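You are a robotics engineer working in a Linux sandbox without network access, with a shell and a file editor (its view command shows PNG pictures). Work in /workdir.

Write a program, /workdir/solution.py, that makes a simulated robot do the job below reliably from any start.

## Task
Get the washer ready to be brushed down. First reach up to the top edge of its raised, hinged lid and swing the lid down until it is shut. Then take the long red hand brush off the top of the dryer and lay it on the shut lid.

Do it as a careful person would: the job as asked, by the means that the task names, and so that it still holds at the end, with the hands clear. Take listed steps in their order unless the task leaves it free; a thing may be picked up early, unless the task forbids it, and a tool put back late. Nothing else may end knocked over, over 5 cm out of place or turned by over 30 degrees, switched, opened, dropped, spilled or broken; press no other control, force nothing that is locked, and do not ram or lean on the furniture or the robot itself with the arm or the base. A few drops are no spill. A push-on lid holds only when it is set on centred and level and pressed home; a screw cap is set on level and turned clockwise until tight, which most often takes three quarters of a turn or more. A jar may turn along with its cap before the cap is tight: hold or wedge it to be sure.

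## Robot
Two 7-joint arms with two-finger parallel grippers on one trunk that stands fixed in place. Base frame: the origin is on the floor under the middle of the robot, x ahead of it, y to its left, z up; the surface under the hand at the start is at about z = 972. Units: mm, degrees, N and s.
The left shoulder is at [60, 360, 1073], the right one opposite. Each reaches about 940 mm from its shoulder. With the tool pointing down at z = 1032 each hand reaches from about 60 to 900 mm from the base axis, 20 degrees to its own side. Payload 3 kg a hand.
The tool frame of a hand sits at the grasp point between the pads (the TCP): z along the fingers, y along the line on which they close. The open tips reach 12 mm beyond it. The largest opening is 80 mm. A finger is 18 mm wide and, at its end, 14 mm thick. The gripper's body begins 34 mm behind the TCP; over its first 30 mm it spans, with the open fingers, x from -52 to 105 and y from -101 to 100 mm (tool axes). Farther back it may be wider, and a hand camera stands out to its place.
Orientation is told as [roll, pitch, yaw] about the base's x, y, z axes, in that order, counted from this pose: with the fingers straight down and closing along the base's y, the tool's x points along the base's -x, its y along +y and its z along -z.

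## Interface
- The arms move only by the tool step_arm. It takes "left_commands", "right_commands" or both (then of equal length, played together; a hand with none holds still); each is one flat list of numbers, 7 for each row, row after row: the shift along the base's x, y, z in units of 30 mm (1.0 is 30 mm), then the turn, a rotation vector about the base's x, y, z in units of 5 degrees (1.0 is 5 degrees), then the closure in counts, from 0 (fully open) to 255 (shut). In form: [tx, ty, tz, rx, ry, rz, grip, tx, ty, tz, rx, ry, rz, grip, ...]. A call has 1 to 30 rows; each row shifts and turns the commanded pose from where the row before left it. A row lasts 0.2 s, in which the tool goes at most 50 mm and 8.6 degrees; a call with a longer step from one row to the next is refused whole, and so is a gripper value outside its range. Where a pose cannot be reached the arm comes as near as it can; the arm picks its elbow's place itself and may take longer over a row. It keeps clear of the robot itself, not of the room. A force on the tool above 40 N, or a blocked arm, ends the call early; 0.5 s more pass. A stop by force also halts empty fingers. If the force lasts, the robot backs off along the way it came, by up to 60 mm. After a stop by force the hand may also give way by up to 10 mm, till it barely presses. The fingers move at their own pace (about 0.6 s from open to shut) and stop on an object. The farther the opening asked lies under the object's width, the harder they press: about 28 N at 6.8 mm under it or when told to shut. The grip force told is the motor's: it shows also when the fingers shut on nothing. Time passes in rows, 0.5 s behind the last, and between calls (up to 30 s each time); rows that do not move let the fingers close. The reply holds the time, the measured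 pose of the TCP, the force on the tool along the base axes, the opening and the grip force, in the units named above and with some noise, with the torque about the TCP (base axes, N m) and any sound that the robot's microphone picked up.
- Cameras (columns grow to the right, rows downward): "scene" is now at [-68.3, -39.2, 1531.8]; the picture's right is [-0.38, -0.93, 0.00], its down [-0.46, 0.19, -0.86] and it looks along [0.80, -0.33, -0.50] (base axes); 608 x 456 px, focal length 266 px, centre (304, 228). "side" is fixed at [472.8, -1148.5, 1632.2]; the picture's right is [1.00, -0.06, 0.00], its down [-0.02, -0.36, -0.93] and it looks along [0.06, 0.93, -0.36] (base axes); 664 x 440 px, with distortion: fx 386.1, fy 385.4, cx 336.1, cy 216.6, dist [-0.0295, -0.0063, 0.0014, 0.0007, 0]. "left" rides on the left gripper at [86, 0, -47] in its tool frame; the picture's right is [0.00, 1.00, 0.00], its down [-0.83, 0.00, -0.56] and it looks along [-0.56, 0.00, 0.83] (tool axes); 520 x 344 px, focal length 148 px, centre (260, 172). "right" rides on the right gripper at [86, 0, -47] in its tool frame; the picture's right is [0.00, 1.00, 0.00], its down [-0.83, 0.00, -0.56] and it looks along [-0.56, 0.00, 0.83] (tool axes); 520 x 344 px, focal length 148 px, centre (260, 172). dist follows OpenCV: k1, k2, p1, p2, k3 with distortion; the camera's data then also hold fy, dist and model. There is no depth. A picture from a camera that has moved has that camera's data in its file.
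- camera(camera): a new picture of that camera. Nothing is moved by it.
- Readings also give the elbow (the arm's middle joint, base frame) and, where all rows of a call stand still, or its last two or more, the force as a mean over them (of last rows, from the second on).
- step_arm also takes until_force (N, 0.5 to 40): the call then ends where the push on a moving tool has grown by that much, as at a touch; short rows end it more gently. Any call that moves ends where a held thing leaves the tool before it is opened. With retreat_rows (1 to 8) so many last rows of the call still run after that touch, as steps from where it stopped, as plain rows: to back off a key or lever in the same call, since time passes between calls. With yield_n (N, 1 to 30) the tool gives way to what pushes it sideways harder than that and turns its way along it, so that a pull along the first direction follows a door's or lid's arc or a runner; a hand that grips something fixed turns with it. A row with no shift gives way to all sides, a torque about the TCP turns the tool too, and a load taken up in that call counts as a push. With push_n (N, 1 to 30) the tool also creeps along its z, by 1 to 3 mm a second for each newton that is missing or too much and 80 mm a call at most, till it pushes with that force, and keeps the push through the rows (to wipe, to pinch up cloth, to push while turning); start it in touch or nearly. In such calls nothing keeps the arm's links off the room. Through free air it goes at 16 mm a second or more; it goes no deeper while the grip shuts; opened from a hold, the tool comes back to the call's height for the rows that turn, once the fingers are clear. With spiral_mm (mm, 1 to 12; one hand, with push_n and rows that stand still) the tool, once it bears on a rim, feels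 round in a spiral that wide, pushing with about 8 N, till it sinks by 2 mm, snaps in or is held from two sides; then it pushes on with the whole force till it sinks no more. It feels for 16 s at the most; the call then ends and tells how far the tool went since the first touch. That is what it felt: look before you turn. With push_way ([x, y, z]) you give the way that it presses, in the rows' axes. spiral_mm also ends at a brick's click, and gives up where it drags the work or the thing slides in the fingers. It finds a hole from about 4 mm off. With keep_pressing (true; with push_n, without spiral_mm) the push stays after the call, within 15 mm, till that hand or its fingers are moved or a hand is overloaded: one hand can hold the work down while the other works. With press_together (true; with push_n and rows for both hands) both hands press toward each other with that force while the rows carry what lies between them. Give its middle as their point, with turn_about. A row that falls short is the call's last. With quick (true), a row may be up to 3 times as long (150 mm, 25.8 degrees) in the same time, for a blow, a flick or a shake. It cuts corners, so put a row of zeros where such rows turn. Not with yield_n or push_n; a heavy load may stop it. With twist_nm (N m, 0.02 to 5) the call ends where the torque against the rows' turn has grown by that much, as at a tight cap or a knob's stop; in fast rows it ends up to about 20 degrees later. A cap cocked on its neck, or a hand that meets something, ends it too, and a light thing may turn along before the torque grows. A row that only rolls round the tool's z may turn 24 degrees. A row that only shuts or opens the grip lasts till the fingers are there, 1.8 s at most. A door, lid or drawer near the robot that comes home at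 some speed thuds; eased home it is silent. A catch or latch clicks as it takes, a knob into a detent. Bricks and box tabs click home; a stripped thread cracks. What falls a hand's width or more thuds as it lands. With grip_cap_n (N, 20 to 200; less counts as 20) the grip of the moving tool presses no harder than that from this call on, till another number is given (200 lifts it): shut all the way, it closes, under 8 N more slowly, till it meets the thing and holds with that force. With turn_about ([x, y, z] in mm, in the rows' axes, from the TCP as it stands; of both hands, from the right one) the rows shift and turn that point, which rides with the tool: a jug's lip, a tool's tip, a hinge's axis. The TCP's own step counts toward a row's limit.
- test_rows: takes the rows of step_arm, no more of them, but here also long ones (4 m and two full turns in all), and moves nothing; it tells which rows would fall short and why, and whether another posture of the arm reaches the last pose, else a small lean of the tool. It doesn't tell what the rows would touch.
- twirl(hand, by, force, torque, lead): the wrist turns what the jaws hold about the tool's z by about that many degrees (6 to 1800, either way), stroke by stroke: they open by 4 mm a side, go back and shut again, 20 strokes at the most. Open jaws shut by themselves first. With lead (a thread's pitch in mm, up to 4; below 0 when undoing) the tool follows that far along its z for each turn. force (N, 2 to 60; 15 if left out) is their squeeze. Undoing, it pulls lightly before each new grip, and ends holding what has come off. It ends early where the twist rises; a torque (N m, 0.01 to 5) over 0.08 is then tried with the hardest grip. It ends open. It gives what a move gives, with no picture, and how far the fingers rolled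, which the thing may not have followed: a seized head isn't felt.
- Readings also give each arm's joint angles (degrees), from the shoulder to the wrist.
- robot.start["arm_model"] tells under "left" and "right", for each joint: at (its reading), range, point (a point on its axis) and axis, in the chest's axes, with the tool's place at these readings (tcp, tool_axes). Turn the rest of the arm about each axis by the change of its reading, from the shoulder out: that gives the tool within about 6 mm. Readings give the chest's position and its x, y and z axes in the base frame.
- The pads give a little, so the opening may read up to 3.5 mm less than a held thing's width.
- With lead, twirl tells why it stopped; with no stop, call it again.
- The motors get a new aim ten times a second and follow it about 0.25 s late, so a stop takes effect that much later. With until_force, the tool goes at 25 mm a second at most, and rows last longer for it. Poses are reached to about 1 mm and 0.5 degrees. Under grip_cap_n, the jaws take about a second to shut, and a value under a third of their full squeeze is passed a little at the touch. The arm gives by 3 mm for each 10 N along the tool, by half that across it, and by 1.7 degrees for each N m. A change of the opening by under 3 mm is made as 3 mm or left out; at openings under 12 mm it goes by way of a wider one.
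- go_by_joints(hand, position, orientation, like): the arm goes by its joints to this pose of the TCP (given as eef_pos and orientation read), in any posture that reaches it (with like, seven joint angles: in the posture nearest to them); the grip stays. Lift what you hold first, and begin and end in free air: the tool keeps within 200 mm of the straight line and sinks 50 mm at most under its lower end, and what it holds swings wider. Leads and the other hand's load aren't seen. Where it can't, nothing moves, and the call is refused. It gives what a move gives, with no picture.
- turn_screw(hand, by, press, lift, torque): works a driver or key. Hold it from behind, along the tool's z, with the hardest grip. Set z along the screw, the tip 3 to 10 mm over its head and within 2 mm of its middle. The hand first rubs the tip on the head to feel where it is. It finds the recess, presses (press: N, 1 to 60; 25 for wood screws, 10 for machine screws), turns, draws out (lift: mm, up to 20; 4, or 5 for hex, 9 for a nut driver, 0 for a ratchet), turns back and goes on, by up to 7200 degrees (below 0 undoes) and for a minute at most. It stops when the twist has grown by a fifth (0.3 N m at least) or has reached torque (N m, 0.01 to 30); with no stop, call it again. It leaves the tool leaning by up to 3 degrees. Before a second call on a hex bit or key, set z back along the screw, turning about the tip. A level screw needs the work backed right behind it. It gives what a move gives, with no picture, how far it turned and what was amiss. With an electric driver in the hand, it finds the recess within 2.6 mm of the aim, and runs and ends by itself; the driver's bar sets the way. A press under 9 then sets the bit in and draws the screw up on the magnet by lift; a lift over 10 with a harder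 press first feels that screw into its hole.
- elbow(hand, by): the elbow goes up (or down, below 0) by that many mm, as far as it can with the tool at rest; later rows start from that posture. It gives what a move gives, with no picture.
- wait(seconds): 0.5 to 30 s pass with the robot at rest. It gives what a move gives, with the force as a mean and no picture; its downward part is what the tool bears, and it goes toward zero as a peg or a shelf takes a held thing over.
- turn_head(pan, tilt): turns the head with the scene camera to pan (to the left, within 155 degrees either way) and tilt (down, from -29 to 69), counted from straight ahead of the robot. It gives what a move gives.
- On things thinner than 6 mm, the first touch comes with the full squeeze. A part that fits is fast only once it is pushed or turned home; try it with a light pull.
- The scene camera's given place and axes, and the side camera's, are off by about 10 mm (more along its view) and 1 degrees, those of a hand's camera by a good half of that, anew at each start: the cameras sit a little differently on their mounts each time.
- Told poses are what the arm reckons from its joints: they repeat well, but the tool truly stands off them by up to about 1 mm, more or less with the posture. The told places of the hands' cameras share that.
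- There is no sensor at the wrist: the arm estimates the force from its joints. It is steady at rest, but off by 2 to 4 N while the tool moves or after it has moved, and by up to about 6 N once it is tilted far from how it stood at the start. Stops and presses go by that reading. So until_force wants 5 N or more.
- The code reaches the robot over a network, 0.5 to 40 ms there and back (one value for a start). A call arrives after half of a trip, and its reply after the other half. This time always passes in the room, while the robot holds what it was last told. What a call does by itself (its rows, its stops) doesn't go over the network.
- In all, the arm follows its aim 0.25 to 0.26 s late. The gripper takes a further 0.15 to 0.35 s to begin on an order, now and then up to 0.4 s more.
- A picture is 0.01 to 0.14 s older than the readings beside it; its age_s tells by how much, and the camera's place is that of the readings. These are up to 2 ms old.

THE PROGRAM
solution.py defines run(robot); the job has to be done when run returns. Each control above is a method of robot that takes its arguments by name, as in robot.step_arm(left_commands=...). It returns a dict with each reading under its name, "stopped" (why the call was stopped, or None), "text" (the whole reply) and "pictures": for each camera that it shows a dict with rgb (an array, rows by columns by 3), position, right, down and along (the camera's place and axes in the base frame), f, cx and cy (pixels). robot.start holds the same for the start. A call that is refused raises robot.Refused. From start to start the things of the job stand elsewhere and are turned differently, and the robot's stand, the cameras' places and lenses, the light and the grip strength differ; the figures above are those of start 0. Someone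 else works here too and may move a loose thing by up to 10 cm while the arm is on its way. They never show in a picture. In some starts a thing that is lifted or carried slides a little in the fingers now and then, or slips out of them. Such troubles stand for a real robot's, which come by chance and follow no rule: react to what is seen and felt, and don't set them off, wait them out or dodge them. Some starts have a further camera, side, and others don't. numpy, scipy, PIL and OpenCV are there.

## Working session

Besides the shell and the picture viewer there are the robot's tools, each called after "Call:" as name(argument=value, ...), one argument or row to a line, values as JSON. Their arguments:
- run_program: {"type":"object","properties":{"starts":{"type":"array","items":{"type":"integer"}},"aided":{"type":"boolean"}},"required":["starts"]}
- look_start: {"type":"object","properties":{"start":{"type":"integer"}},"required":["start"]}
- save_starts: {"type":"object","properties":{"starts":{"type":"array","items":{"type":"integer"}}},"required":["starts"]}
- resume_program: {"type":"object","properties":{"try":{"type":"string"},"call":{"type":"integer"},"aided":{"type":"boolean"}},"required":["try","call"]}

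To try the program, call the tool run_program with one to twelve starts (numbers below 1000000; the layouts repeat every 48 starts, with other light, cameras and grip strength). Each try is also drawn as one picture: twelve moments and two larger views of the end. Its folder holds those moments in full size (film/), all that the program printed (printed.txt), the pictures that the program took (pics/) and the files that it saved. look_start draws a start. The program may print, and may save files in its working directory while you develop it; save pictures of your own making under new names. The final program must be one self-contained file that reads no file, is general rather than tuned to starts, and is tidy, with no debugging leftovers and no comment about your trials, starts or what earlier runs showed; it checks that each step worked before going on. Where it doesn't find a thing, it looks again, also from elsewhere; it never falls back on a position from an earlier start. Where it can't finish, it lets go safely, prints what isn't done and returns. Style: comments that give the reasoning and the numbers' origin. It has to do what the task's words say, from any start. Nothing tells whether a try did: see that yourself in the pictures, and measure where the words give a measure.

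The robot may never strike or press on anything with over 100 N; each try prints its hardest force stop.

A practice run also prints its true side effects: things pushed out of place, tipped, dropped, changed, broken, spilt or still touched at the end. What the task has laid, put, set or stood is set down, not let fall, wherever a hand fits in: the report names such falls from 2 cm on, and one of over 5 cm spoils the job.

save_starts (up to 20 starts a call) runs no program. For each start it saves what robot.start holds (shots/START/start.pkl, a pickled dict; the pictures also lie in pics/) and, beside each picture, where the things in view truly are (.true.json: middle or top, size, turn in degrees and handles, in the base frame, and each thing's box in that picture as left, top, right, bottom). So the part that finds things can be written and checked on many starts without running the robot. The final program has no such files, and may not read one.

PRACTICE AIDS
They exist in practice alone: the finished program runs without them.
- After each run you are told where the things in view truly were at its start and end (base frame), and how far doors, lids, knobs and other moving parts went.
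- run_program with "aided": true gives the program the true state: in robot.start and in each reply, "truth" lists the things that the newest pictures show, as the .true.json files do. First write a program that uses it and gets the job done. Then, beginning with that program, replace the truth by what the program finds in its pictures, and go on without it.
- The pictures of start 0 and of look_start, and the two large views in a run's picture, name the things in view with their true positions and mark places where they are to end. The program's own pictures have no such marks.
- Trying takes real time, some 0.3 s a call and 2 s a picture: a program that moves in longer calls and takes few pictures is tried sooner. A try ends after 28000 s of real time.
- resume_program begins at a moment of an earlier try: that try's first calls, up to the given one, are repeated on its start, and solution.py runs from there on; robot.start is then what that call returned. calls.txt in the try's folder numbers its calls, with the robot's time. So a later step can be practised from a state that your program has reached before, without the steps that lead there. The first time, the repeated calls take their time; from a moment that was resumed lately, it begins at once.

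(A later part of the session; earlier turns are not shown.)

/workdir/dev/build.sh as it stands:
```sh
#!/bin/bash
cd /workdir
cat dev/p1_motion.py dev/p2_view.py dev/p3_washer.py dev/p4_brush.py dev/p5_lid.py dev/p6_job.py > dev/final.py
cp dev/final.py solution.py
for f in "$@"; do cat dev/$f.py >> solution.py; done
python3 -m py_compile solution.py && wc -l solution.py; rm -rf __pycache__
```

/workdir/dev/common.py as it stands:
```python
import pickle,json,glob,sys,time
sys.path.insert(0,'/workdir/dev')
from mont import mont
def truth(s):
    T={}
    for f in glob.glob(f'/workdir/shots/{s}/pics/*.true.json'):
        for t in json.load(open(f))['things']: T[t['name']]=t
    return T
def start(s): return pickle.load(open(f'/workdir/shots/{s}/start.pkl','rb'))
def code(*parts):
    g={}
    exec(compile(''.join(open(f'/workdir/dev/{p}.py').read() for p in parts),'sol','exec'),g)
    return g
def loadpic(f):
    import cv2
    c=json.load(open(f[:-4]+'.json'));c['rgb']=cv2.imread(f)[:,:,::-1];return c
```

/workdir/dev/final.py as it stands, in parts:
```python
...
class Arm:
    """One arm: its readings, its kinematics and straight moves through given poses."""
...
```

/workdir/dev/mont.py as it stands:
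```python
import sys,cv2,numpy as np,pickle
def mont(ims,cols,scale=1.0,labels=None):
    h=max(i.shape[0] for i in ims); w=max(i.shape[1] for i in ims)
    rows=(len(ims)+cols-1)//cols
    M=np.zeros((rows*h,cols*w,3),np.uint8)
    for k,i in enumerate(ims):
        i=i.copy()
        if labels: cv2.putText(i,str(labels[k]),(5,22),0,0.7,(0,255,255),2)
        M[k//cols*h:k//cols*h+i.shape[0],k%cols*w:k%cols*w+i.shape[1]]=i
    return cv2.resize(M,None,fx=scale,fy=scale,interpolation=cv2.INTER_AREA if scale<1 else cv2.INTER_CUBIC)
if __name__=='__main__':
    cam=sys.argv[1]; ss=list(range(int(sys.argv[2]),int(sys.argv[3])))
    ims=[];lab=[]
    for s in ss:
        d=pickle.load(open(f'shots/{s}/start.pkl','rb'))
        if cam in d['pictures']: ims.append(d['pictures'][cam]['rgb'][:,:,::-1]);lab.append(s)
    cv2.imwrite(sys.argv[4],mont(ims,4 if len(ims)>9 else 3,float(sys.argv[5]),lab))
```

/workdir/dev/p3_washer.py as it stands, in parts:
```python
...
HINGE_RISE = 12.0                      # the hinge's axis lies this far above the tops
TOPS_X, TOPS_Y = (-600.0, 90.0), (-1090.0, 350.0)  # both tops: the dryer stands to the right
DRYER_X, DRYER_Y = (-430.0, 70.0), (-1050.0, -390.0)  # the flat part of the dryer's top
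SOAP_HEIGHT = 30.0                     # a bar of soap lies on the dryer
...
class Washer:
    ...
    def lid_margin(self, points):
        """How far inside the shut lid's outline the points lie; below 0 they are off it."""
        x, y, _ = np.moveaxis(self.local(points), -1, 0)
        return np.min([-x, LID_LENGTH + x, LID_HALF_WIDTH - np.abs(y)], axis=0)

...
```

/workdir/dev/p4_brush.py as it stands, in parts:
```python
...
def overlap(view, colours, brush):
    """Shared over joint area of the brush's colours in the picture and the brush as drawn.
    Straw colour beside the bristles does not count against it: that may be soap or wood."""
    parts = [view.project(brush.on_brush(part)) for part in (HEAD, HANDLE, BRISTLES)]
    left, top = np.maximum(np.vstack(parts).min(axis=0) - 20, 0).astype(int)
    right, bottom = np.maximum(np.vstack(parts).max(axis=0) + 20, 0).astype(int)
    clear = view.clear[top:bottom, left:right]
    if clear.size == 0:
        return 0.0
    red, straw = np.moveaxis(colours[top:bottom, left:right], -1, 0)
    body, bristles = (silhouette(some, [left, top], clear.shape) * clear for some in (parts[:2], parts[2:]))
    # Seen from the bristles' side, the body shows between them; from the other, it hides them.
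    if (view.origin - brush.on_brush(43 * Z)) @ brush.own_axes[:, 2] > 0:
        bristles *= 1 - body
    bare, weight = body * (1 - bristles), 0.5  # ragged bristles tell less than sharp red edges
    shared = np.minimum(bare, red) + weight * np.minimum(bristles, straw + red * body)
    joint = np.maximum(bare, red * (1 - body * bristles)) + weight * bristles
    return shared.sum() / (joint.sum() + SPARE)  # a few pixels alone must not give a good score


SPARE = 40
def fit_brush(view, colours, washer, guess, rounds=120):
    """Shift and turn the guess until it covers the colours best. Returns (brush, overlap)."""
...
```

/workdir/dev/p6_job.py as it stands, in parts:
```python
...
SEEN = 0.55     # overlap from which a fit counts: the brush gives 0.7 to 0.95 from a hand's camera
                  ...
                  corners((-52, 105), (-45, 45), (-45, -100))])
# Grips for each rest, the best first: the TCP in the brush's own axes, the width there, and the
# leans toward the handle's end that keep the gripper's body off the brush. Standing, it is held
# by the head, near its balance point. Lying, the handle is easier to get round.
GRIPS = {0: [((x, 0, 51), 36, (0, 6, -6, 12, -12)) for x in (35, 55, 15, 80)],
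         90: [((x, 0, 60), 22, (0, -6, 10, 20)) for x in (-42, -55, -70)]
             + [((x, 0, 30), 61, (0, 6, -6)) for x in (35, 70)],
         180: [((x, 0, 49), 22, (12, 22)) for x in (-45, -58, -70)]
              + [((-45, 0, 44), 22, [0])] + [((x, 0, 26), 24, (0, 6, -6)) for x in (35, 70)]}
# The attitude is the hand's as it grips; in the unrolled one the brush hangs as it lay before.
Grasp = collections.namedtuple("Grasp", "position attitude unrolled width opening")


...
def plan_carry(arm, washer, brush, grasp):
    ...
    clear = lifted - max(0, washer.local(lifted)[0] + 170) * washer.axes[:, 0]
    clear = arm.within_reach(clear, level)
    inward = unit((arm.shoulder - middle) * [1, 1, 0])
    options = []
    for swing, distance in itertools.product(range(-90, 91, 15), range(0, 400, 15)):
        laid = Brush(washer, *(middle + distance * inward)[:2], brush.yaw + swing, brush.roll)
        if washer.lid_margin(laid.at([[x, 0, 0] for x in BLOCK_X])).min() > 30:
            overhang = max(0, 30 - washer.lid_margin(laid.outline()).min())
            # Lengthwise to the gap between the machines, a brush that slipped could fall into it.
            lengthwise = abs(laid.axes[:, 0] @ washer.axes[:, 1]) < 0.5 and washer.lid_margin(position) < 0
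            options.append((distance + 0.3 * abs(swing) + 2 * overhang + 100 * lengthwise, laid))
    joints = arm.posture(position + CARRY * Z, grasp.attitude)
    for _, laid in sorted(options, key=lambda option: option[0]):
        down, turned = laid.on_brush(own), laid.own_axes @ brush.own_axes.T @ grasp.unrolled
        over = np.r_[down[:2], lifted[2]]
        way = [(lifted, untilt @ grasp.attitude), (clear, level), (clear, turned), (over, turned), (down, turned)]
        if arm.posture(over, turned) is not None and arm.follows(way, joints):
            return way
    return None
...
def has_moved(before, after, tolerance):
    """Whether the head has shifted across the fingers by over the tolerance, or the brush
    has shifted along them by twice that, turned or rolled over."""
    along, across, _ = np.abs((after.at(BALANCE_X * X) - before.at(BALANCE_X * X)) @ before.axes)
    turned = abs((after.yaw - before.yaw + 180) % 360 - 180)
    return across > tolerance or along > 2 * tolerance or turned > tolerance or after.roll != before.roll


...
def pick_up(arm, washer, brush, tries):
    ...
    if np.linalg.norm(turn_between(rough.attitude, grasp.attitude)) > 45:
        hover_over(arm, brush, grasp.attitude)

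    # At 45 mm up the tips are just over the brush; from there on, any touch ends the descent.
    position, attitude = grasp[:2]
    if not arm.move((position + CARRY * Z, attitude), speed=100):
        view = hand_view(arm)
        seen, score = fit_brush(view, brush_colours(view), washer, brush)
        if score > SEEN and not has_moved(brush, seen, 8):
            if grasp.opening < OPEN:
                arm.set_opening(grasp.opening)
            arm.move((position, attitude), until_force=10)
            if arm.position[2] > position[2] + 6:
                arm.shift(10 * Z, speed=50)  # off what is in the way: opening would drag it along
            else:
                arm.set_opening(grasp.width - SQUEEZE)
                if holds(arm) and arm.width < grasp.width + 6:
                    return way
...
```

```bash
cd /workdir/dev; python3 - <<'EOF'
def sub(f,*pairs):
    s=open(f).read()
    for a,b in pairs:
        assert s.count(a)==1,(f,a,s.count(a))
        s=s.replace(a,b)
    open(f,'w').write(s)
sub('p4_brush.py',("(joint.sum() + SPARE)  # a few pixels alone must not give a good score\n\n\nSPARE = 40\n","(joint.sum() + 40)  # a few dozen pixels alone must not give a good score\n\n\n"))
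sub('p3_washer.py',("TOPS_X, TOPS_Y = (-600.0, 90.0), (-1090.0, 350.0)  # both tops: the dryer stands to the right\n",
 "TOPS_X, TOPS_Y = (-600.0, 90.0), (-1090.0, 280.0)  # from the dryer, on the right, across the lid\n"))
s=open('p6_job.py').read()
a=s.index('# Grips for each rest');b=s.index("# The attitude is the hand's")
s=s[:a]+'''# Grips for each rest, the best first: the TCP in the brush's own axes, the width there, and the
# leans toward the handle's end that keep the gripper's body off the brush. Standing, it is held
# by the head, near its balance point. Lying, the handle is easier to get round; where something
# is in the way there, the block of head and bristles is next.
GRIPS = {0: [((x, 0, 51), 36, (0, 6, -6, 12, -12)) for x in (35, 55, 15, 80)],
         90: [((-42, 0, 60), 22, (0, -6, 10, 20)), ((35, 0, 30), 58, (0, 6, -6)),
              ((-58, 0, 60), 22, (0, -6, 10, 20)), ((70, 0, 30), 58, (0, 6, -6)),
              ((-72, 0, 60), 22, (0, -6, 10, 20))],
         180: [((-45, 0, 49), 22, (12, 22)), ((35, 0, 26), 22, (0, 6, -6)),
               ((-60, 0, 49), 22, (12, 22)), ((70, 0, 26), 22, (0, 6, -6)), ((-45, 0, 44), 22, [0])]}
'''+s[b:]
open('p6_job.py','w').write(s)
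sub('p6_job.py',
("""            # Lengthwise to the gap between the machines, a brush that slipped could fall into it.
            lengthwise = abs(laid.axes[:, 0] @ washer.axes[:, 1]) < 0.5 and washer.lid_margin(position) < 0
""","""            # The gap between the machines is as wide as the brush, so it is crossed at right angles.
            lengthwise = (laid.axes[:, 0] @ washer.axes[:, 0]) ** 2 * (washer.lid_margin(position) < 0)
"""),
("""        if score > SEEN and not has_moved(brush, seen, 8):
""","""        # So close, a lying brush is placed less surely, so each new try asks for less.
        if score > SEEN and not has_moved(brush, seen, 8 + 4 * tries):
"""))
EOF
sed -n 115,128p p4_brush.py; cd ..; dev/build.sh dbg z; cd dev; (time python3 t12.py moved 200) 2>&1 | tail -20
```

```text
    # Seen from the bristles' side, the body shows between them; from the other, it hides them.
    if (view.origin - brush.on_brush(43 * Z)) @ brush.own_axes[:, 2] > 0:
        bristles *= 1 - body
    bare, weight = body * (1 - bristles), 0.5  # ragged bristles tell less than sharp red edges
    shared = np.minimum(bare, red) + weight * np.minimum(bristles, straw + red * body)
    joint = np.maximum(bare, red * (1 - body * bristles)) + weight * bristles
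    return shared.sum() / (joint.sum() + 40)  # a few dozen pixels alone must not give a good score


def fit_brush(view, colours, washer, guess, rounds=120):
    """Shift and turn the guess until it covers the colours best. Returns (brush, overlap)."""
    def moved(change):
        x, y, _ = guess.at([change[0], change[1], 0])
        return Brush(washer, x, y, guess.yaw + change[2], guess.roll)
1096 solution.py
172 of 172 max t 1.4291539192199707

real	0m15.027s
user	0m28.454s
sys	0m0.341s
```

```bash
cd /workdir/dev; (time python3 t12.py slip 240) 2>&1 | tail -30
```

```text
223 of 224 max t 1.5153584480285645
FAIL s31 right [ 762. -271.  972.] loc[ -26. -321.] yaw-81 r-90 dist709 n0  0s

real	0m14.267s
user	0m27.370s
sys	0m0.321s
```

Call:
run_program(
  starts=[21,24,26,27,29,30],
  aided=true,
)

```text
start 21: the program ran to its end; ended at 284 s after 181 calls; force stops 0; side effects: none; picture: runs/031_start21/film.png
truly, at the start (base frame, mm): washer lid middle [796.0, 49.0, 1189.0], turned to 92.0 degrees (shut 0.0, open 104.0); hand brush middle [648.0, -435.0, 1011.0], turned 38.0 degrees; washer start button middle [862.0, -190.0, 1056.0], slid to -0.0 (shut 0.0, open 5.0); dryer heat dial middle [904.0, -456.0, 1058.0], turned to 0.0 degrees (shut 0.0, open 120.0)
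truly, at the end (base frame, mm): washer lid middle [583.0, 49.0, 985.0], turned to -0.0 degrees (shut 0.0, open 104.0); hand brush middle [602.0, 51.0, 1010.0], turned 79.0 degrees; washer cycle dial middle [858.0, 55.0, 1058.0], turned to -0.0 degrees (shut 0.0, open 250.0); washer temperature dial middle [858.0, 190.0, 1058.0], turned to 0.0 degrees (shut 0.0, open 120.0); washer start button middle [862.0, -190.0, 1056.0], slid to -0.0 (shut 0.0, open 5.0); washer load size dial middle [858.0, 295.0, 1058.0], turned to 60.0 degrees (shut 0.0, open 120.0)
truly, parts that move: washer lid turns from 0 (shut) to 104 (open) degrees: 92 at the start, -0 to 92 on the way, -0 at the end; washer start button slides from 0 (shut) to 5 (open) mm: -0 at the start, -0 to -0 on the way, -0 at the end; dryer heat dial turns from 0 (shut) to 120 (open) degrees: 0 at the start, 0 to 0 on the way, -0 at the end; dryer wrinkle care dial turns from 0 (shut) to 60 (open) degrees: 0 at the start, 0 to 0 on the way, -0 at the end; dryer timer dial turns from 0 (shut) to 180 (open) degrees: -0 at the start, -0 to -0 on the way, -0 at the end; dryer start button slides from 0 (shut) to 5 (open) mm: -0 at the start, -0 to -0 on the way, -0 at the end; washer cycle dial turns from 0 (shut) to 250 (open) degrees: -0 at the start, -0 to -0 on the way, -0 at the end; washer temperature dial turns from 0 (shut) to 120 (open) degrees: 0 at the start, 0 to 0 on the way, 0 at the end

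start 24: the program ran to its end; ended at 167 s after 130 calls; force stops 0; side effects: none; picture: runs/031_start24/film.png
truly, at the start (base frame, mm): washer lid middle [796.0, 49.0, 1189.0], turned to 92.0 degrees (shut 0.0, open 104.0); hand brush middle [438.0, -439.0, 1011.0], turned -119.0 degrees; washer start button middle [862.0, -190.0, 1056.0], slid to -0.0 (shut 0.0, open 5.0); dryer heat dial middle [904.0, -456.0, 1058.0], turned to 0.0 degrees (shut 0.0, open 120.0); laundry soap bar middle [519.0, -650.0, 987.0], turned -90.0 degrees
truly, at the end (base frame, mm): washer lid middle [583.0, 49.0, 985.0], turned to -0.0 degrees (shut 0.0, open 104.0); hand brush middle [589.0, 65.0, 1022.0], turned -91.0 degrees; laundry soap bar middle [519.0, -650.0, 987.0], turned -90.0 degrees
truly, parts that move: washer lid turns from 0 (shut) to 104 (open) degrees: 92 at the start, -0 to 92 on the way, -0 at the end; washer start button slides from 0 (shut) to 5 (open) mm: -0 at the start, -0 to -0 on the way, -0 at the end; dryer heat dial turns from 0 (shut) to 120 (open) degrees: 0 at the start, 0 to 0 on the way, 0 at the end; dryer wrinkle care dial turns from 0 (shut) to 60 (open) degrees: 0 at the start, 0 to 0 on the way, 0 at the end; dryer timer dial turns from 0 (shut) to 180 (open) degrees: -0 at the start, -0 to -0 on the way, -0 at the end; washer cycle dial turns from 0 (shut) to 250 (open) degrees: -0 at the start, -0 to -0 on the way, -0 at the end; washer temperature dial turns from 0 (shut) to 120 (open) degrees: 0 at the start, 0 to 0 on the way, 0 at the end; washer load size dial turns from 0 (shut) to 120 (open) degrees: 60 at the start, 60 to 60 on the way, 60 at the end
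FAILED 1 TypeError("'NoneType' object is not subscriptable")
FAILED 2 TypeError("'NoneType' object is not subscriptable")
FAILED 3 TypeError("'NoneType' object is not subscriptable")

start 26: the program ran to its end; ended at 279 s after 172 calls; force stops 0; side effects: none; picture: runs/031_start26/film.png
truly, at the start (base frame, mm): washer lid middle [846.0, 49.0, 1189.0], turned to 92.0 degrees (shut 0.0, open 104.0); hand brush middle [531.0, -458.0, 1011.0], turned -133.0 degrees; washer load size dial middle [908.0, 295.0, 1058.0], turned to 60.0 degrees (shut 0.0, open 120.0); washer temperature dial middle [908.0, 190.0, 1058.0], turned to 0.0 degrees (shut 0.0, open 120.0)
truly, at the end (base frame, mm): washer lid middle [633.0, 49.0, 985.0], turned to -0.0 degrees (shut 0.0, open 104.0); hand brush middle [628.0, 50.0, 1010.0], turned -103.0 degrees; washer cycle dial middle [908.0, 55.0, 1058.0], turned to 0.0 degrees (shut 0.0, open 250.0); washer temperature dial middle [908.0, 190.0, 1058.0], turned to 0.0 degrees (shut 0.0, open 120.0); washer load size dial middle [908.0, 295.0, 1058.0], turned to 60.0 degrees (shut 0.0, open 120.0); washer start button middle [912.0, -190.0, 1056.0], slid to -0.0 (shut 0.0, open 5.0)
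truly, parts that move: washer lid turns from 0 (shut) to 104 (open) degrees: 92 at the start, -0 to 92 on the way, -0 at the end; washer load size dial turns from 0 (shut) to 120 (open) degrees: 60 at the start, 60 to 60 on the way, 60 at the end; washer temperature dial turns from 0 (shut) to 120 (open) degrees: 0 at the start, 0 to 0 on the way, 0 at the end; dryer heat dial turns from 0 (shut) to 120 (open) degrees: 0 at the start, 0 to 0 on the way, 0 at the end; dryer start button slides from 0 (shut) to 5 (open) mm: -0 at the start, -0 to -0 on the way, -0 at the end; dryer timer dial turns from 0 (shut) to 180 (open) degrees: -0 at the start, -0 to -0 on the way, -0 at the end; dryer wrinkle care dial turns from 0 (shut) to 60 (open) degrees: 0 at the start, 0 to 0 on the way, 0 at the end; dryer door turns from 0 (shut) to 115 (open) degrees: 0 at the start, 0 to 0 on the way, 0 at the end

start 27: the program ran to its end; ended at 617 s after 418 calls; force stops 0; side effects: none; picture: runs/031_start27/film.png
truly, at the start (base frame, mm): washer lid middle [896.0, 249.0, 1189.0], turned to 92.0 degrees (shut 0.0, open 104.0); hand brush middle [583.0, -246.0, 1011.0], turned -174.0 degrees; laundry soap bar middle [650.0, -403.0, 987.0], turned -90.0 degrees
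truly, at the end (base frame, mm): washer lid middle [683.0, 249.0, 985.0], turned to -0.0 degrees (shut 0.0, open 104.0); hand brush middle [688.0, 242.0, 1022.0], turned 105.0 degrees; laundry soap bar middle [647.0, -399.0, 987.0], turned -92.0 degrees
truly, parts that move: washer lid turns from 0 (shut) to 104 (open) degrees: 92 at the start, -0 to 92 on the way, -0 at the end; washer load size dial turns from 0 (shut) to 120 (open) degrees: 60 at the start, 60 to 60 on the way, 60 at the end; dryer timer dial turns from 0 (shut) to 180 (open) degrees: -0 at the start, -0 to -0 on the way, -0 at the end; dryer wrinkle care dial turns from 0 (shut) to 60 (open) degrees: 0 at the start, 0 to 0 on the way, 0 at the end; dryer heat dial turns from 0 (shut) to 120 (open) degrees: 0 at the start, 0 to 0 on the way, 0 at the end; dryer start button slides from 0 (shut) to 5 (open) mm: -0 at the start, -0 to -0 on the way, -0 at the end; dryer door turns from 0 (shut) to 115 (open) degrees: 0 at the start, 0 to 0 on the way, 0 at the end; washer start button slides from 0 (shut) to 5 (open) mm: -0 at the start, -0 to -0 on the way, -0 at the end
FAILED 2 GiveUp('the brush did not come to lie on the lid')

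start 29: the program ran to its end; ended at 439 s after 291 calls; force stops 0; side effects: none; picture: runs/031_start29/film.png
truly, at the start (base frame, mm): washer lid middle [896.0, 249.0, 1189.0], turned to 92.0 degrees (shut 0.0, open 104.0); hand brush middle [818.0, -294.0, 1011.0], turned 1.0 degrees; laundry soap bar middle [650.0, -374.0, 987.0], turned -90.0 degrees
truly, at the end (base frame, mm): washer lid middle [683.0, 249.0, 985.0], turned to -0.0 degrees (shut 0.0, open 104.0); hand brush middle [653.0, 233.0, 1010.0], turned 103.0 degrees; washer cycle dial middle [958.0, 255.0, 1058.0], turned to 0.0 degrees (shut 0.0, open 250.0); washer start button middle [962.0, 10.0, 1056.0], slid to -0.0 (shut 0.0, open 5.0); washer temperature dial middle [958.0, 390.0, 1058.0], turned to 0.0 degrees (shut 0.0, open 120.0)
truly, parts that move: washer lid turns from 0 (shut) to 104 (open) degrees: 92 at the start, -0 to 92 on the way, -0 at the end; washer load size dial turns from 0 (shut) to 120 (open) degrees: 60 at the start, 60 to 60 on the way, 60 at the end; dryer wrinkle care dial turns from 0 (shut) to 60 (open) degrees: 0 at the start, 0 to 0 on the way, 0 at the end; dryer heat dial turns from 0 (shut) to 120 (open) degrees: 0 at the start, 0 to 0 on the way, 0 at the end; dryer timer dial turns from 0 (shut) to 180 (open) degrees: -0 at the start, -0 to -0 on the way, -0 at the end; dryer start button slides from 0 (shut) to 5 (open) mm: -0 at the start, -0 to -0 on the way, -0 at the end; washer start button slides from 0 (shut) to 5 (open) mm: -0 at the start, -0 to -0 on the way, -0 at the end; dryer door turns from 0 (shut) to 115 (open) degrees: 0 at the start, 0 to 0 on the way, 0 at the end

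start 30: the program ran to its end; ended at 477 s after 303 calls; force stops 1, the hardest at 48 N; side effects: none; picture: runs/031_start30/film.png
truly, at the start (base frame, mm): washer lid middle [796.0, 49.0, 1189.0], turned to 92.0 degrees (shut 0.0, open 104.0); hand brush middle [469.0, -601.0, 1011.0], turned 44.0 degrees; washer start button middle [862.0, -190.0, 1056.0], slid to -0.0 (shut 0.0, open 5.0); dryer heat dial middle [904.0, -456.0, 1058.0], turned to 0.0 degrees (shut 0.0, open 120.0); laundry soap bar middle [638.0, -650.0, 987.0], turned -90.0 degrees
truly, at the end (base frame, mm): washer lid middle [583.0, 49.0, 985.0], turned to -0.0 degrees (shut 0.0, open 104.0); hand brush middle [588.0, 48.0, 1022.0], turned 79.0 degrees; laundry soap bar middle [638.0, -650.0, 987.0], turned -90.0 degrees
truly, parts that move: washer lid turns from 0 (shut) to 104 (open) degrees: 92 at the start, -0 to 92 on the way, -0 at the end; washer start button slides from 0 (shut) to 5 (open) mm: -0 at the start, -0 to -0 on the way, -0 at the end; dryer heat dial turns from 0 (shut) to 120 (open) degrees: 0 at the start, 0 to 0 on the way, 0 at the end; dryer wrinkle care dial turns from 0 (shut) to 60 (open) degrees: 0 at the start, 0 to 0 on the way, 0 at the end; dryer timer dial turns from 0 (shut) to 180 (open) degrees: -0 at the start, -0 to -0 on the way, -0 at the end; dryer door turns from 0 (shut) to 115 (open) degrees: 0 at the start, 0 to 0 on the way, 0 at the end; dryer start button slides from 0 (shut) to 5 (open) mm: -0 at the start, -0 to -0 on the way, -0 at the end; washer cycle dial turns from 0 (shut) to 250 (open) degrees: 0 at the start, 0 to 0 on the way, 0 at the end
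FAILED 3 GiveUp('the brush did not come to lie on the lid')
```

```bash
cd /workdir; python3 dev/rep.py 031 | cut -c1-900
```

```text
start21 ang(92.00, 0.40) swing:T err4 <43.6 click> press_lid:T 
  pre [([-146, -488, 38], 38.0, 0), ([-74, -704, 14], -90.0, 0)] S649,-434,38:.83 S647,-435,38:.92 F647,-436,38:.94 
  dropped [([-119, -650, 34], 7.0, 34), ([-74, -704, 14], -90.0, 0)] S682,-608,10:.83 S680,-605,10:.89 F675,-606,10:.90 carry:T S591,49,84r90:.90 
  laid [([-190, -2, 37], 84.0, 90)] 
  pre [([-190, -2, 37], 84.0, 90), ([-74, -704, 14], -90.0, 0)] S590,53,84r90:.78 S591,52,84r90:.88 F589,51,85r90:.88 
  dropped [([-62, -724, 47], 139.0, 90), ([-74, -704, 14], -90.0, 0)] S708,-661,136r90:.84 S730,-676,140r90:.89 F730,-677,140r90:.83 carry:T S591,52,92r90:.87 
  laid [([-189, 0, 37], 91.0, 90)] 
  pre [([-189, 0, 37], 91.0, 90), ([-74, -704, 14], -90.0, 0)] S591,54,92r90:.77 S592,53,92r90:.88 F590,53,92r90:.88 
  dropped [([-77, -779, 25], 6.0, 116), ([-74, -704, 14], -90.0, 0)] S719,-718,5r90:.84 S721,-717,5r90:.83 F720,-717,6r90:.83 carry:T S590,49,77r90:.87 
  laid [([-190, -3, 37], 76.0, 90)] 
  pre [([-190, -3, 37], 76.0, 90), ([-74, -695, 14], -89.0, 0)] S591,53,76r90:.79 S591,51,77r90:.88 F589,50,78r90:.87 
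  dropped [([-6, -675, 23], 68.0, 107), ([-75, -695, 14], -89.0, 0)] S785,-617,66r90:.84 S782,-625,68r90:.87 F783,-617,68r90:.82 S776,-615,68r90:.86 S777,-615,68r90:.88 F775,-615,69r90:.84 carry:T S593,51,80r90:.88 
  laid [([-187, -2, 37], 79.0, 90)]
start24 ang(91.80, 0.38) swing:T err4 <42.8 click> press_lid:T 
  pre [([-359, -488, 37], -119.0, 0), ([-281, -700, 13], -90.0, 0)] S434,-440,-119:.89 S436,-442,-119:.92 F435,-442,-119:.92 
  dropped [([-292, -540, 28], -46.0, 177), ([-281, -700, 13], -90.0, 0)] S506,-492,-46r180:.79 S500,-483,-46r180:.69 F526,-513,-45r180:.80 S500,-484,-46r180:.68 S514,-499,-46r180:.75 F522,-508,-45r180:.57 carry:T S590,86,-91r180:.64 
  laid [([-201, 14, 48], -91.0, 177)] 
  pre [([-201, 14, 48], -91.0, 177), ([-281, -700, 13], -90.0, 0)] S583,58,-90r180:.68 S589,76,-91r180:.57 F589,44,-91r180:.75 S590,108,-91r180:.57 S589,54,-91r180:.66 S589,54,-91r180:.67 S590,101,-91r180:.61 S590,102,-91r180:.61 S588,52,-91r180:.65 
  FAILED TypeError("'NoneType' object is not subscriptable") 
  pre [([-201, 14, 48], -91.0, 177), ([-281, -700, 13], -90.0, 0)] S583,59,-91r180:.67 S589,109,-91r180:.60 S590,108,-91r180:.62 S589,53,-91r180:.67 S588,52,-91r180:.68 S590,100,-91r180:.60 S589,76,-91r180:.57 S589,52,-91r180:.69 F588,44,-91r180:.51 
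  FAILED TypeError("'NoneType' object is not subscriptable") 
  pre [([-201, 14, 48], -91.0, 177), ([-281, -700, 13], -90.0, 0)] S584,60,-90r180:.68 S590,109,-91r180:.60 S589,107,-91r180:.61 S589,53,-91r180:.66 S589,53,-91r180:.65 S590,103,-90r180:.61 S590,101,-91r180:.63 S589,55,-91r180:.66 
  FAILED TypeError("'NoneType' object is not subscriptable")
start26 ang(91.80, 0.42) swing:T err4 <45.1 click> press_lid:T 
  pre [([-311, -506, 37], -133.0, 0), ([-244, -811, 13], -90.0, 0)] S535,-456,-133:.87 S530,-459,-132:.92 F528,-460,-132:.93 
  dropped [([-267, -917, 16], -41.0, 90), ([-244, -811, 13], -90.0, 0)] S582,-866,-39r90:.83 S582,-863,-40r90:.84 F581,-862,-39r90:.72 carry:T S637,50,-87r90:.88 
  laid [([-211, 0, 36], -88.0, 90)] 
  pre [([-211, 0, 36], -88.0, 90), ([-244, -811, 13], -90.0, 0)] S632,48,-87r90:.76 S636,52,-87r90:.85 F637,50,-87r90:.83 
  dropped [([-326, -877, 32], -145.0, 95), ([-244, -811, 13], -90.0, 0)] S524,-836,-144r90:.90 S524,-834,-144r90:.88 F524,-835,-144r90:.90 carry:T S636,47,-101r90:.88 
  laid [([-212, -1, 36], -103.0, 90)] 
  pre [([-212, -1, 36], -103.0, 90), ([-244, -811, 13], -90.0, 0)] S631,48,-101r90:.78 S635,48,-101r90:.87 F636,47,-101r90:.84 
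  dropped [([-290, -760, 46], -34.0, 90), ([-243, -811, 13], -90.0, 0)] S562,-708,-33r90:.88 S558,-707,-32r90:.85 F554,-703,-33r90:.84 carry:T S637,47,-80r90:.87 
  laid [([-210, -2, 36], -81.0, 90)] 
  pre [([-210, -2, 36], -81.0, 90), ([-243, -811, 13], -90.0, 0)] S632,51,-80r90:.77 S636,49,-80r90:.85 F636,49,-80r90:.81 
  dropped [([-130, -780, 16], -115.0, 90), ([-245, -811, 13], -89.0, 0)] S722,-734,-114r90:.82 S721,-734,-114r90:.87 F721,-733,-114r90:.85 carry:T S636,50,-102r90:.88 
  laid [([-212, 1, 36], -103.0, 90)]
start27 ang(92.60, 0.39) swing:T err3 <43.2 click> press_lid:T 
  pre [([-300, -499, 39], -174.0, 0), ([-232, -656, 15], -90.0, 0)] S583,-247,-175:.89 S580,-247,-174:.93 F579,-247,-174:.91 
  dropped [([-243, -733, 35], 136.0, 35), ([-232, -656, 15], -90.0, 0)] S646,-476,138:.85 S645,-472,139:.85 F652,-477,140:.84 !!91.6 the held thing left the tool; the carry:F S619,-152,116r90:.88 S617,-150,116r90:.84 F619,-152,116r90:.76 carry:T S637,200,69r90:.84 
  laid [([-243, -57, 38], 68.0, 90)] 
  pre [([-243, -57, 38], 68.0, 90), ([-232, -656, 15], -90.0, 0)] S638,201,68r90:.77 S638,200,69r90:.86 F636,199,69r90:.87 !!141.2 the held thing left the tool; the 
  dropped [([-221, -435, 18], 131.0, 89), ([-232, -656, 15], -90.0, 0)] S656,-180,130r90:.77 S657,-183,131r90:.85 F658,-188,132r90:.80 !!158.8 the held thing left the tool; the carry:F S677,-174,136r90:.83 S677,-174,136r90:.83 F678,-177,137r90:.80 !!177.1 the held thing left the tool; the carry:F S701,-130,74r90:.86 S701,-128,74r90:.87 F699,-131,74r90:.84 carry:T S637,203,71r90:.84 
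  laid [([-243, -54, 38], 70.0, 90)] 
  pre [([-243, -54, 38], 70.0, 90), ([-232, -656, 15], -90.0, 0)] S638,203,70r90:.76 S638,202,70r90:.87 F636,201,71r90:.88 
  dropped [([-265, -601, 48], -14.0, 90), ([-232, -656, 15], -90.0, 0)] S621,-339,-12r90:.78 S616,-344,-12r90:.80 F618,-335,-11r90:.63 S626,-340,-12r90:.77 S616,-344,-12r90:.80 F617,-334,-11r90:.64 S621,-339,-12r90:.78 S615,-345,-12r90:.80 F627,-335,-11r90:.66 S626,-340,-12r90:.78 S616,-344,-12r90:.80 F625,-335,-11r90:.65 S626,-340,-12r90:.78 S617,-345,-12r90:.79 F621,-336,-11r90:.65 S627,-341,-11r90:.78 S617,-345,-11r90:.80 F627,-336,-9r90:.66 S628,-340,-11r90:.79 S619,-346,-11r90:.80 F635,-338,-10r90:.67 S634,-342,-10r90:.78 S616,-345,-11r90:.80 F635,-338,-10r90:.67 S632,-341,-10r90:.79 S619,-345,-11r90:.80 F635,-338,-9r90:.67 S637,-343,-10r90:.78 S617,-345,-11r90:.80 F636,-338,-9r90:.67 S632,-341,-10r90:.79 S619,-346,-11r90:.80 F621,-336,-9r90:.63 S628,-340,-10r90:.78 S620,-346,-10r90:.80 F624,-340,-11r90:.63 S629,-341,-10r90:.78 S624,-346,-10r90:.80 F629,-338,-9r90:.65 S634,-341,-10r
  FAILED GiveUp('the brush did not come to lie on the lid') 
  pre [([-250, -604, 48], -11.0, 90), ([-231, -656, 15], -91.0, 0)] S653,-354,-19r90:.76 S630,-342,-10r90:.82 F634,-343,-8r90:.64 S639,-343,-9r90:.78 S633,-347,-9r90:.79 F634,-338,-8r90:.64 S637,-342,-9r90:.77 S634,-348,-9r90:.80 F642,-338,-8r90:.66 S642,-342,-9r90:.79 S650,-346,-11r90:.80 F666,-349,-12r90:.89 
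  dropped [([-220, -791, 30], 60.0, 177), ([-235, -652, 15], -92.0, 0)] S660,-540,60r180:.82 S664,-538,60r180:.84 F660,-542,60r180:.84 carry:T S588,158,105r180:.87 S585,167,105r180:.73 F583,180,105r180:.63 carry:T S694,216,105r180:.71 
  laid [([-198, -11, 50], 105.0, 177), ([-235, -652, 15], -92.0, 0)]
start29 ang(92.60, 0.40) swing:T err3 <42.7 click> press_lid:T 
  pre [([-64, -545, 40], 1.0, 0), ([-232, -626, 16], -90.0, 0)] S870,-344,9r-90:.69 S816,-294,1:.89 S816,-294,1:.88 S812,-294,2:.93 F815,-294,2:.95 
  dropped [([-235, -737, 19], 32.0, 90), ([-232, -626, 16], -90.0, 0)] S648,-492,32r-90:.89 S648,-491,32r-90:.86 F648,-492,32r-90:.87 !!100.1 the held thing left the tool; the carry:F S636,207,89r-90:.85 S636,206,89r-90:.90 F637,210,89r-90:.86 !!120.2 the held thing left the tool; the carry:F S633,208,92r-90:.93 S632,207,92r-90:.91 F633,207,92r-90:.86 !!138.5 the held thing left the tool; the carry:F S657,239,93r-90:.94 S656,239,94r-90:.90 F658,240,93r-90:.85 carry:T S682,254,97r-90:.93 
  laid [([-212, 0, 39], 97.0, 90), ([-232, -626, 16], -90.0, 0)] 
  pre [([-212, 0, 39], 97.0, 90), ([-232, -626, 16], -90.0, 0)] S676,254,97r-90:.80 S682,254,97r-90:.82 F682,249,97r-90:.86 
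  dropped [([-210, -641, 49], 167.0, 90), ([-232, -626, 16], -90.0, 0)] S678,-381,167r-90:.88 S672,-382,167r-90:.88 F668,-380,167r-90:.84 carry:T S637,209,111r-90:.93 
  laid [([-254, -45, 39], 111.0, 90)] 
  pre [([-254, -45, 39], 111.0, 90), ([-232, -626, 16], -90.0, 0)] S635,210,111r-90:.80 S638,209,111r-90:.85 F640,209,110r-90:.84 !!240.6 the held thing left the tool; the 
  dropped [([-258, -46, 39], 115.0, 90), ([-232, -626, 16], -90.0, 0)] S- S631,208,114r-90:.80 S636,208,114r-90:.91 F636,208,114r-90:.87 carry:T S682,252,117r-90:.94 
  laid [([-212, -2, 39], 118.0, 90), ([-232, -626, 16], -90.0, 0)] 
  pre [([-212, -2, 39], 118.0, 90), ([-232, -626, 16], -90.0, 0)] S676,254,118r-90:.79 S681,254,118r-90:.84 F682,253,117r-90:.81 
  dropped [([-280, -636, 39], 133.0, 97), ([-232, -626, 16], -90.0, 0)] S606,-378,132r-90:.79 S607,-384,132r-90:.81 F591,-368,128r-90:.71 S605,-380,133r-90:.85 S607,-384,132r-90:.82 F594,-371,128r-90:.71 S605,-380,132r-90:.86 S608,-384,132r-90:.81 F593,-370,128r-90:.71 S605,-380,132r-90:.85 S608,-383,132r-90:.82 F592,-369,128r-90:.71 S607,-382,132r-90:.86 S607,-384,132r-90:.82 F600,-381,129r-90:.75 S598,-393,130r-90:.85 S595,-388,129r-90:.85 F597,-390,131r-90:.80 S600,-388,128r-90:.85 S597,-386,128r-90:.83 F601,-390,129r-90:.81 S602,-388,127r-90:.84 S601,-386,126r-90:.84 F602,-389,128r-90:.80 S604,-387,125r-90:.84 S602,-383,124r-90:.83 F605,-385,123r-90:.73 S599,-388,129r-90:.80 S598,-386,129r-90:.84 F601,-386,128r-90:.74 carry:T S661,233,103r-90:.79 
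  laid [([-233, -19, 39], 103.0, 90)]
start30 ang(92.40, 0.47) swing:F err1 ang(91.60, 0.46) swing:T err1 <57.8 click> press_lid:T 
  pre [([-316, -654, 39], 44.0, 0), ([-146, -702, 15], -90.0, 0)] S468,-604,45:.90 S470,-603,44:.89 F467,-604,44:.91 
  dropped [([-85, -643, 30], 90.0, 177), ([-146, -702, 15], -90.0, 0)] S699,-593,90r180:.76 S702,-591,89r180:.85 F701,-598,89r180:.86 carry:T S587,48,90r180:.82 
  laid [([-202, 0, 50], 89.0, 177)] 
  pre [([-202, 0, 50], 89.0, 177), ([-146, -702, 15], -90.0, 0)] S583,55,89r180:.62 S588,53,89r180:.83 F587,47,90r180:.86 
  dropped [([-107, -622, 53], 48.0, 166), ([-146, -702, 15], -90.0, 0)] S679,-574,50r180:.85 S680,-571,50r180:.84 F678,-573,50r180:.87 !!157.8 the held thing left the tool; the carry:F S601,-385,78r180:.71 S602,-382,78r180:.83 F600,-388,79r180:.89 !!177.5 the force on the tool passed its  carry:F S600,-229,80r180:.81 S601,-223,79r180:.85 F600,-226,80r180:.88 carry:T S586,48,79r180:.83 
  laid [([-203, 0, 50], 79.0, 177)] 
  pre [([-203, 0, 50], 79.0, 177), ([-146, -702, 15], -90.0, 0)] S583,53,78r180:.69 S586,52,80r180:.84 F585,47,80r180:.87 !!227.4 the held thing left the tool; the 
  dropped [([-171, -448, 31], 106.0, 177), ([-146, -702, 15], -90.0, 0)] S617,-392,105r180:.78 S616,-394,106r180:.85 F617,-398,106r180:.86 !!243.6 the held thing left the tool; the carry:F S618,-399,106r180:.84 S617,-394,106r180:.84 F617,-398,106r180:.86 carry:T S587,48,91r180:.82 
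  laid [([-202, 1, 50], 91.0, 177)] 
  pre [([-202, 1, 50], 91.0, 177), ([-146, -702, 15], -90.0, 0)] S583,52,90r180:.62 S587,53,91r180:.84 F588,47,90r180:.85 !!295.2 the held thing left the tool; the 
  dropped [([-196, -463, 31], 64.0, 177), ([-146, -702, 15], -90.0, 0)] S592,-408,66r180:.75 S593,-411,64r180:.86 F589,-415,64r180:.88 carry:F S588,43,80r180:.83 S580,4,79r180:.53 S591,58,79r180:.49 S586,50,78r180:.58 S581,13,79r180:.53 S581,13,78r180:.54 S585,50,78r180:.56 S581,12,79r180:.54 S581,10,79r180:.50 S586,50,78r180:.57 S582,13,79r180:.54 S582,13,79r180:.52 S585,49,78r180:.56 S580,6,79r180:.52 S580,8,79r180:.53 S586,48,78r180:.55 S586,37,79r180:.47 S580,3,79r180:.54 S586,50,78r180:.56 S581,13,79r180:.54 S580,6,79r180:.54 S586,50,78r180:.56 S581,13,78r180:.53 S580,8,79r180:.51 S586,48,78r180:.56 S580,6,79r180:.53 S579,2,79r180:.51 S586,49,78r180:.57 S591,60,79r180:.44 S580,6,79r180:.54 S586,50,78r180:.56 S581,13,78r180:.51 S579,2,79r180:.51 S586,50,78r180:.56 S580,2,79r180:.55 S580,4,79r180:.56 S592,59,78r180:.49 S591,56,78r180:.53 S586,49,78r180:.57 S579,2,79r180:.53 S580,9,79r
  FAILED GiveUp('the brush did not come to lie on the lid')
```

```bash
cd /workdir; sed -n 1,32p runs/031_start30/log.txt | cut -c1-220; echo; grep -n -B12 -A6 "^  177.5" runs/031_start30/log.txt | cut -c1-260; echo; grep -n "TRUTH dropped" runs/031_start27/log.txt
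```

```text
find_mount -> ([-1.6 -9.2 -8.3  0.   0.   0. ], 0.63) [0.3s]
search_opening -> (W([813.6  48.2 984. ],0.00), 0.59) [0.5s]
  3.2 right swing_to [ 484.2 -591.2 1273.9] err[ 0.6  0.6 -0.1] F[1.5, 1.6, -0.8] w80.0 q[-30 -13   1 103   0  90 -29]  
  5.4 left swing_to [ 539.1  108.8 1273.8] err[ 0.5  0.6 -0.2] F[-1.1, 0.5, 0.6] w80.0 q[15 -2 13 91  0 91 27]  
find_mount -> ([-1.2 -8.8 -8.3  0.   0.   0. ], 0.63) [0.2s]
search_opening -> (W([788.6  58.2 984. ],0.00), 0.59) [0.5s]
fit_opening -> (W([787.7  51.5 983.9],-0.26), 0.93) [0.0s]
  9.0 left swing_to [ 618.    92.4 1364. ] err[0.1 0.2 0.1] F[-0.1, -0.1, -2.0] w80.0 q[ 24 -13   4 111 -45  34  55]  
find_mount -> ([-0.8 -9.2 -9.   0.   0.   0. ], 0.56) [0.2s]
find_lid_angle -> (92.40, 0.47) [0.1s]
plan_hold -> Hold(85,57) [0.0s]
  12.4 left swing_to [ 652.3  137.7 1375.6] err[0.3 0.6 0.5] F[1.4, 0.5, -1.8] w80.0 q[ 20 -11   2 108 -39  30 -43]  
  14.5 left move [ 801.1  136.1 1375.2] err[-0.9 -0.3  0.1] F[0.8, 0.4, -1.8] w80.0 q[ 17  16   2  77 -31  32 -54]  
  16.2 left move [ 786.9  136.4 1349.7] err[-0.1 -0.1  0.6] F[1.1, 1.2, -0.9] w80.0 q[ 18  12   0  85 -34  28 -50]  
  18.7 left move [ 652.   137.4 1374.4] err[-0.   0.3 -0.7] F[1.7, -0.7, -1.4] w80.0 q[ 19 -11   3 109 -39  30 -43]  
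swing_lid -> False [0.0s]
  21.8 left swing_to [ 618.4   91.9 1363.8] err[ 0.5 -0.3 -0.1] F[-0.1, 1.1, -3.6] w80.0 q[ 22 -12   6 111 -45  34  56]  
find_mount -> ([-0.8 -9.2 -9.   0.   0.   0. ], 0.56) [0.2s]
find_lid_angle -> (91.60, 0.46) [0.1s]
plan_hold -> Hold(85,57) [0.0s]
  25.1 left swing_to [ 646.2  136.4 1375.2] err[-0.  -0.7 -0.1] F[-0.1, 1.5, -1.3] w80.0 q[ 20 -12   2 110 -40  30 -43]  
  27.2 left move [ 795.4  136.2 1376. ] err[-0.8 -0.2  0.7] F[-0.1, 0.4, -1.1] w80.0 q[ 17  15   1  78 -31  32 -54]  
  29.0 left move [ 783.   136.3 1362.8] err[0. 0. 0.] F[0.2, 1.3, -1.8] w80.0 q[ 18  12   0  85 -34  28 -50] stopped in row 1 (left hand): the force on the tool changed by as much as was asked; the commanded pose now li 
  32.1 left move [ 715.9  136.3 1353.8] err[-0.3 -0.5  0.9] F[-2.1, 0.8, 1.0] w80.0 q[ 19   0   1 100 -39  27 -44]  
  35.4 left move [ 600.3  136.7 1342.9] err[-0.9 -0.6 -0.8] F[-2.0, 0.9, -5.1] w52.6 q[ 22 -10   3  99 -13  64 -62]  
  36.7 left move [ 585.3  136.5 1334.6] err[-0.3 -0.9 -0.1] F[-3.8, 1.9, -3.7] w16.8 q[ 22 -12   4 103 -13  63 -61]  
  38.0 left move [ 585.5  136.5 1334.7] err[-0.1 -0.9  0. ] F[-4.0, 3.0, -1.7] w14.8 q[ 22 -12   4 103 -13  63 -60]  
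  39.4 left move [ 585.2  136.5 1334.8] err[-0.4 -0.9  0.1] F[-4.8, 0.4, -3.3] w16.9 q[ 22 -12   4 103 -13  63 -60]  
  41.3 left move [ 612.7  136.3 1351.4] err[-0.6 -1.   0.7] F[-5.3, 0.7, -2.8] w80.0 q[ 22  -7   3  95 -13  66 -62]  
  45.6 left move [ 421.6  137.7 1078.8] err[ 1.3 -0.4 -2.2] F[0.6, -2.3, -10.7] w80.0 q[ 21 -34  14 160 -23  27 -38]  
  47.9 left move [ 413.5  137.2 1017.4] err[ 1.3 -1.  -0.3] F[0.7, 0.7, -4.4] w80.0 q[ 14 -29  20 164 -29  17 -30]  
  49.9 left move [ 378.2  137.6 1017.4] err[ 1.  -0.7 -0.3] F[-0.6, 0.3, -1.4] w80.0 q[ 20 -36  19 169 -25  20 -30]  

114-carry -> False [0.0s]
115-search_brush -> (B([ 601.1 -385.   971.9],78.4,180) , 0.71) [0.6s]
116-plan_move -> (([ 608.2 -350.5 1012.5], [ 0.  4. 78.], [ 0.  4. 78.], 22, 52), (([ 608.2 -350.5 1057.5], [ 0.  0. 78.]), ([ 608.2 -350.5 1057.5], [ 0.  0. 78.]), ([ 608.2 -350.5 1057.5], [ 0.  3. 78.]), ([ 593.8   86.9 1057.5], [ 0.  3. 78.]), ([ 593.8   86
117-  164.9 right swing_to [ 597.5 -404.  1152.2] err[0.4 0.5 0.3] F[0.2, -0.2, -1.2] w80.0 q[-12  -4   8 111  -3  74 -81]  
118-search_brush -> (B([ 601.7 -382.   971.9],78.5,180) , 0.83) [0.7s]
119-plan_move -> (([ 608.7 -347.5 1012.5], [ 0.  3. 78.], [ 0.  3. 78.], 22, 52), (([ 608.7 -347.5 1057.5], [ 0.  0. 78.]), ([ 608.7 -347.5 1057.5], [ 0.  0. 78.]), ([ 608.7 -347.5 1057.5], [ 0.  3. 78.]), ([ 593.8   86.9 1057.5], [ 0.  3. 78.]), ([ 593.8   86
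120-  168.2 right move [ 608.  -347.5 1057.8] err[-0.7 -0.   0.3] F[0.1, 0.8, -0.3] w80.0 q[ -8   1  11 119  -4  61 -74]  
121-fit_brush -> (B([ 599.7 -387.5  971.9],79.0,180) , 0.89) [0.1s]
122-  169.6 right move [ 608.  -347.7 1057.8] err[-0.7 -0.2  0.3] F[0.1, 0.9, -0.3] w52.0 q[ -8   1  11 119  -4  61 -74]  
123-  171.9 right move [ 607.8 -347.4 1013.1] err[-0.9  0.1  0.6] F[1.3, 1.4, -0.3] w52.0 q[ -8   4  11 122  -5  55 -73]  
124-  173.7 right move [ 607.9 -347.5 1013.1] err[-0.8 -0.   0.6] F[1.3, 1.2, -0.4] w20.4 q[ -8   4  11 122  -5  55 -73]  
125-  174.8 right move [ 608.1 -347.7 1058.1] err[-0.6 -0.2  0.6] F[1.5, 1.6, -3.5] w20.4 q[ -9   1  10 120   0  60 -77]  
126:  177.5 right move [ 605.4 -181.9 1060.9] err[0. 0. 0.] F[-0.6, 0.4, -4.1] w22.6 q[  1   6  18 112  -7  64 -56] stopped in row 12 (right hand): the force on the tool passed its limit at 48 N (the readings are from after th 
127-  178.7 right move [ 605.4 -183.4 1061.1] err[ 0.  -1.5  0.2] F[0.0, 1.4, -3.9] w22.6 q[  1   6  18 112  -7  64 -56]  
128-  179.7 right move [ 605.5 -183.4 1061.1] err[0. 0. 0.] F[0.2, 1.7, -3.8] w22.6 q[  1   6  18 112  -7  64 -56] stopped in row 1 (right hand): the force on the tool changed by as much as was asked; the commanded pose now l 
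129-  180.8 right move [ 605.7 -183.4 1061.1] err[0. 0. 0.] F[0.4, 1.6, -1.3] w22.6 q[  2   6  18 112  -7  64 -56] stopped in row 1 (right hand): the force on the tool changed by as much as was asked; the commanded pose now l 
130-set_down -> False [0.0s]
131-  182.1 right move [ 605.7 -183.4 1061.1] err[0. 0. 0.] F[0.5, 1.7, 0.4] w52.6 q[  2   6  18 112  -7  64 -56]  
132-  184.2 right move [ 604.9 -183.5 1151.7] err[-0.8 -0.1 -0.2] F[0.0, -0.4, -3.2] w79.6 q[  2   3  18 102  -6  77 -57]  

51:TRUTH dropped [([-243, -733, 35], 136.0, 35), ([-232, -656, 15], -90.0, 0)]
104:TRUTH dropped [([-221, -435, 18], 131.0, 89), ([-232, -656, 15], -90.0, 0)]
173:TRUTH dropped [([-265, -601, 48], -14.0, 90), ([-232, -656, 15], -90.0, 0)]
456:TRUTH dropped [([-220, -791, 30], 60.0, 177), ([-235, -652, 15], -92.0, 0)]
```

```bash
cd /workdir/dev; ls ../runs/031_start24/pics | tr '\n' ' ' | cut -c1-1500; echo; ls ../runs/031_start30/pics | tail -20 | tr '\n' ' '
```

```text
000_left.json 000_left.png 000_right.json 000_right.png 000_scene.json 000_scene.png 000_side.json 000_side.png 003_left.json 003_left.png 006_left.json 006_left.png 036_right.json 036_right.png 037_scene.json 037_scene.png 039_right.json 039_right.png 042_right.json 042_right.png 044_right.json 044_right.png 053_right.json 053_right.png 054_scene.json 054_scene.png 055_right.json 055_right.png 057_right.json 057_right.png 059_right.json 059_right.png 063_right.json 063_right.png 065_right.json 065_right.png 068_right.json 068_right.png 081_right.json 081_right.png 082_right.json 082_right.png 083_scene.json 083_scene.png 086_right.json 086_right.png 087_scene.json 087_scene.png 089_right.json 089_right.png 091_right.json 091_right.png 094_right.json 094_right.png 097_right.json 097_right.png 099_right.json 099_right.png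 100_right.json 100_right.png 103_right.json 103_right.png 104_right.json 104_right.png 106_right.json 106_right.png 111_right.json 111_right.png 112_scene.json 112_scene.png 114_right.json 114_right.png 116_right.json 116_right.png 117_right.json 117_right.png 120_right.json 120_right.png 121_right.json 121_right.png 123_right.json 123_right.png 124_right.json 124_right.png 126_right.json 126_right.png 128_right.json 128_right.png 135_right.json 135_right.png 136_scene.json 136_scene.png 138_right.json 138_right.png 140_right.json 140_right.png 141_right.json 141_right.png 143_right.json 143_right.png 144_right.json 144_right.png 147_right.json 147_right.png 

325_left.json 325_left.png 326_left.json 326_left.png 328_left.json 328_left.png 330_left.json 330_left.png 331_left.json 331_left.png 333_left.json 333_left.png 335_left.json 335_left.png 336_left.json 336_left.png 338_left.json 338_left.png 341_left.json 341_left.png 
```

```bash
cd /workdir; head -14 runs/031_start30/calls.txt | cut -c1-150; cat > dev/x.py <<'EOF'

def run(robot):
    left = Arm(robot, "left")
    print(robot.start['text'][:400])
    for cam in ('scene','left'):
        r=robot.camera(camera=cam)
        print([t for t in r.get('truth',[]) if t['name']=='washer lid'])
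EOF
cd dev; cat > t22.py <<'EOF'
from common import *
import cv2
fs=sys.argv[1:]
cv2.imwrite('/workdir/dev/m1.png',mont([cv2.imread('/workdir/runs/'+f+'.png') for f in fs],3,1.0,[f[-9:] for f in fs]))
EOF
python3 t22.py 031_start24/pics/{081,091,097,099}_right 031_start30/pics/{325,326}_left; cd ..; dev/build.sh x
```

```text
1 3.2 s go_by_joints
2 5.4 s go_by_joints
3 5.4 s camera
4 9.0 s go_by_joints
5 9.0 s camera
6 12.4 s go_by_joints
7 14.5 s step_arm
8 16.2 s step_arm
9 18.7 s step_arm
10 21.8 s go_by_joints
11 21.8 s camera
12 25.1 s go_by_joints
13 27.2 s step_arm
14 29.0 s step_arm
1037 solution.py
```

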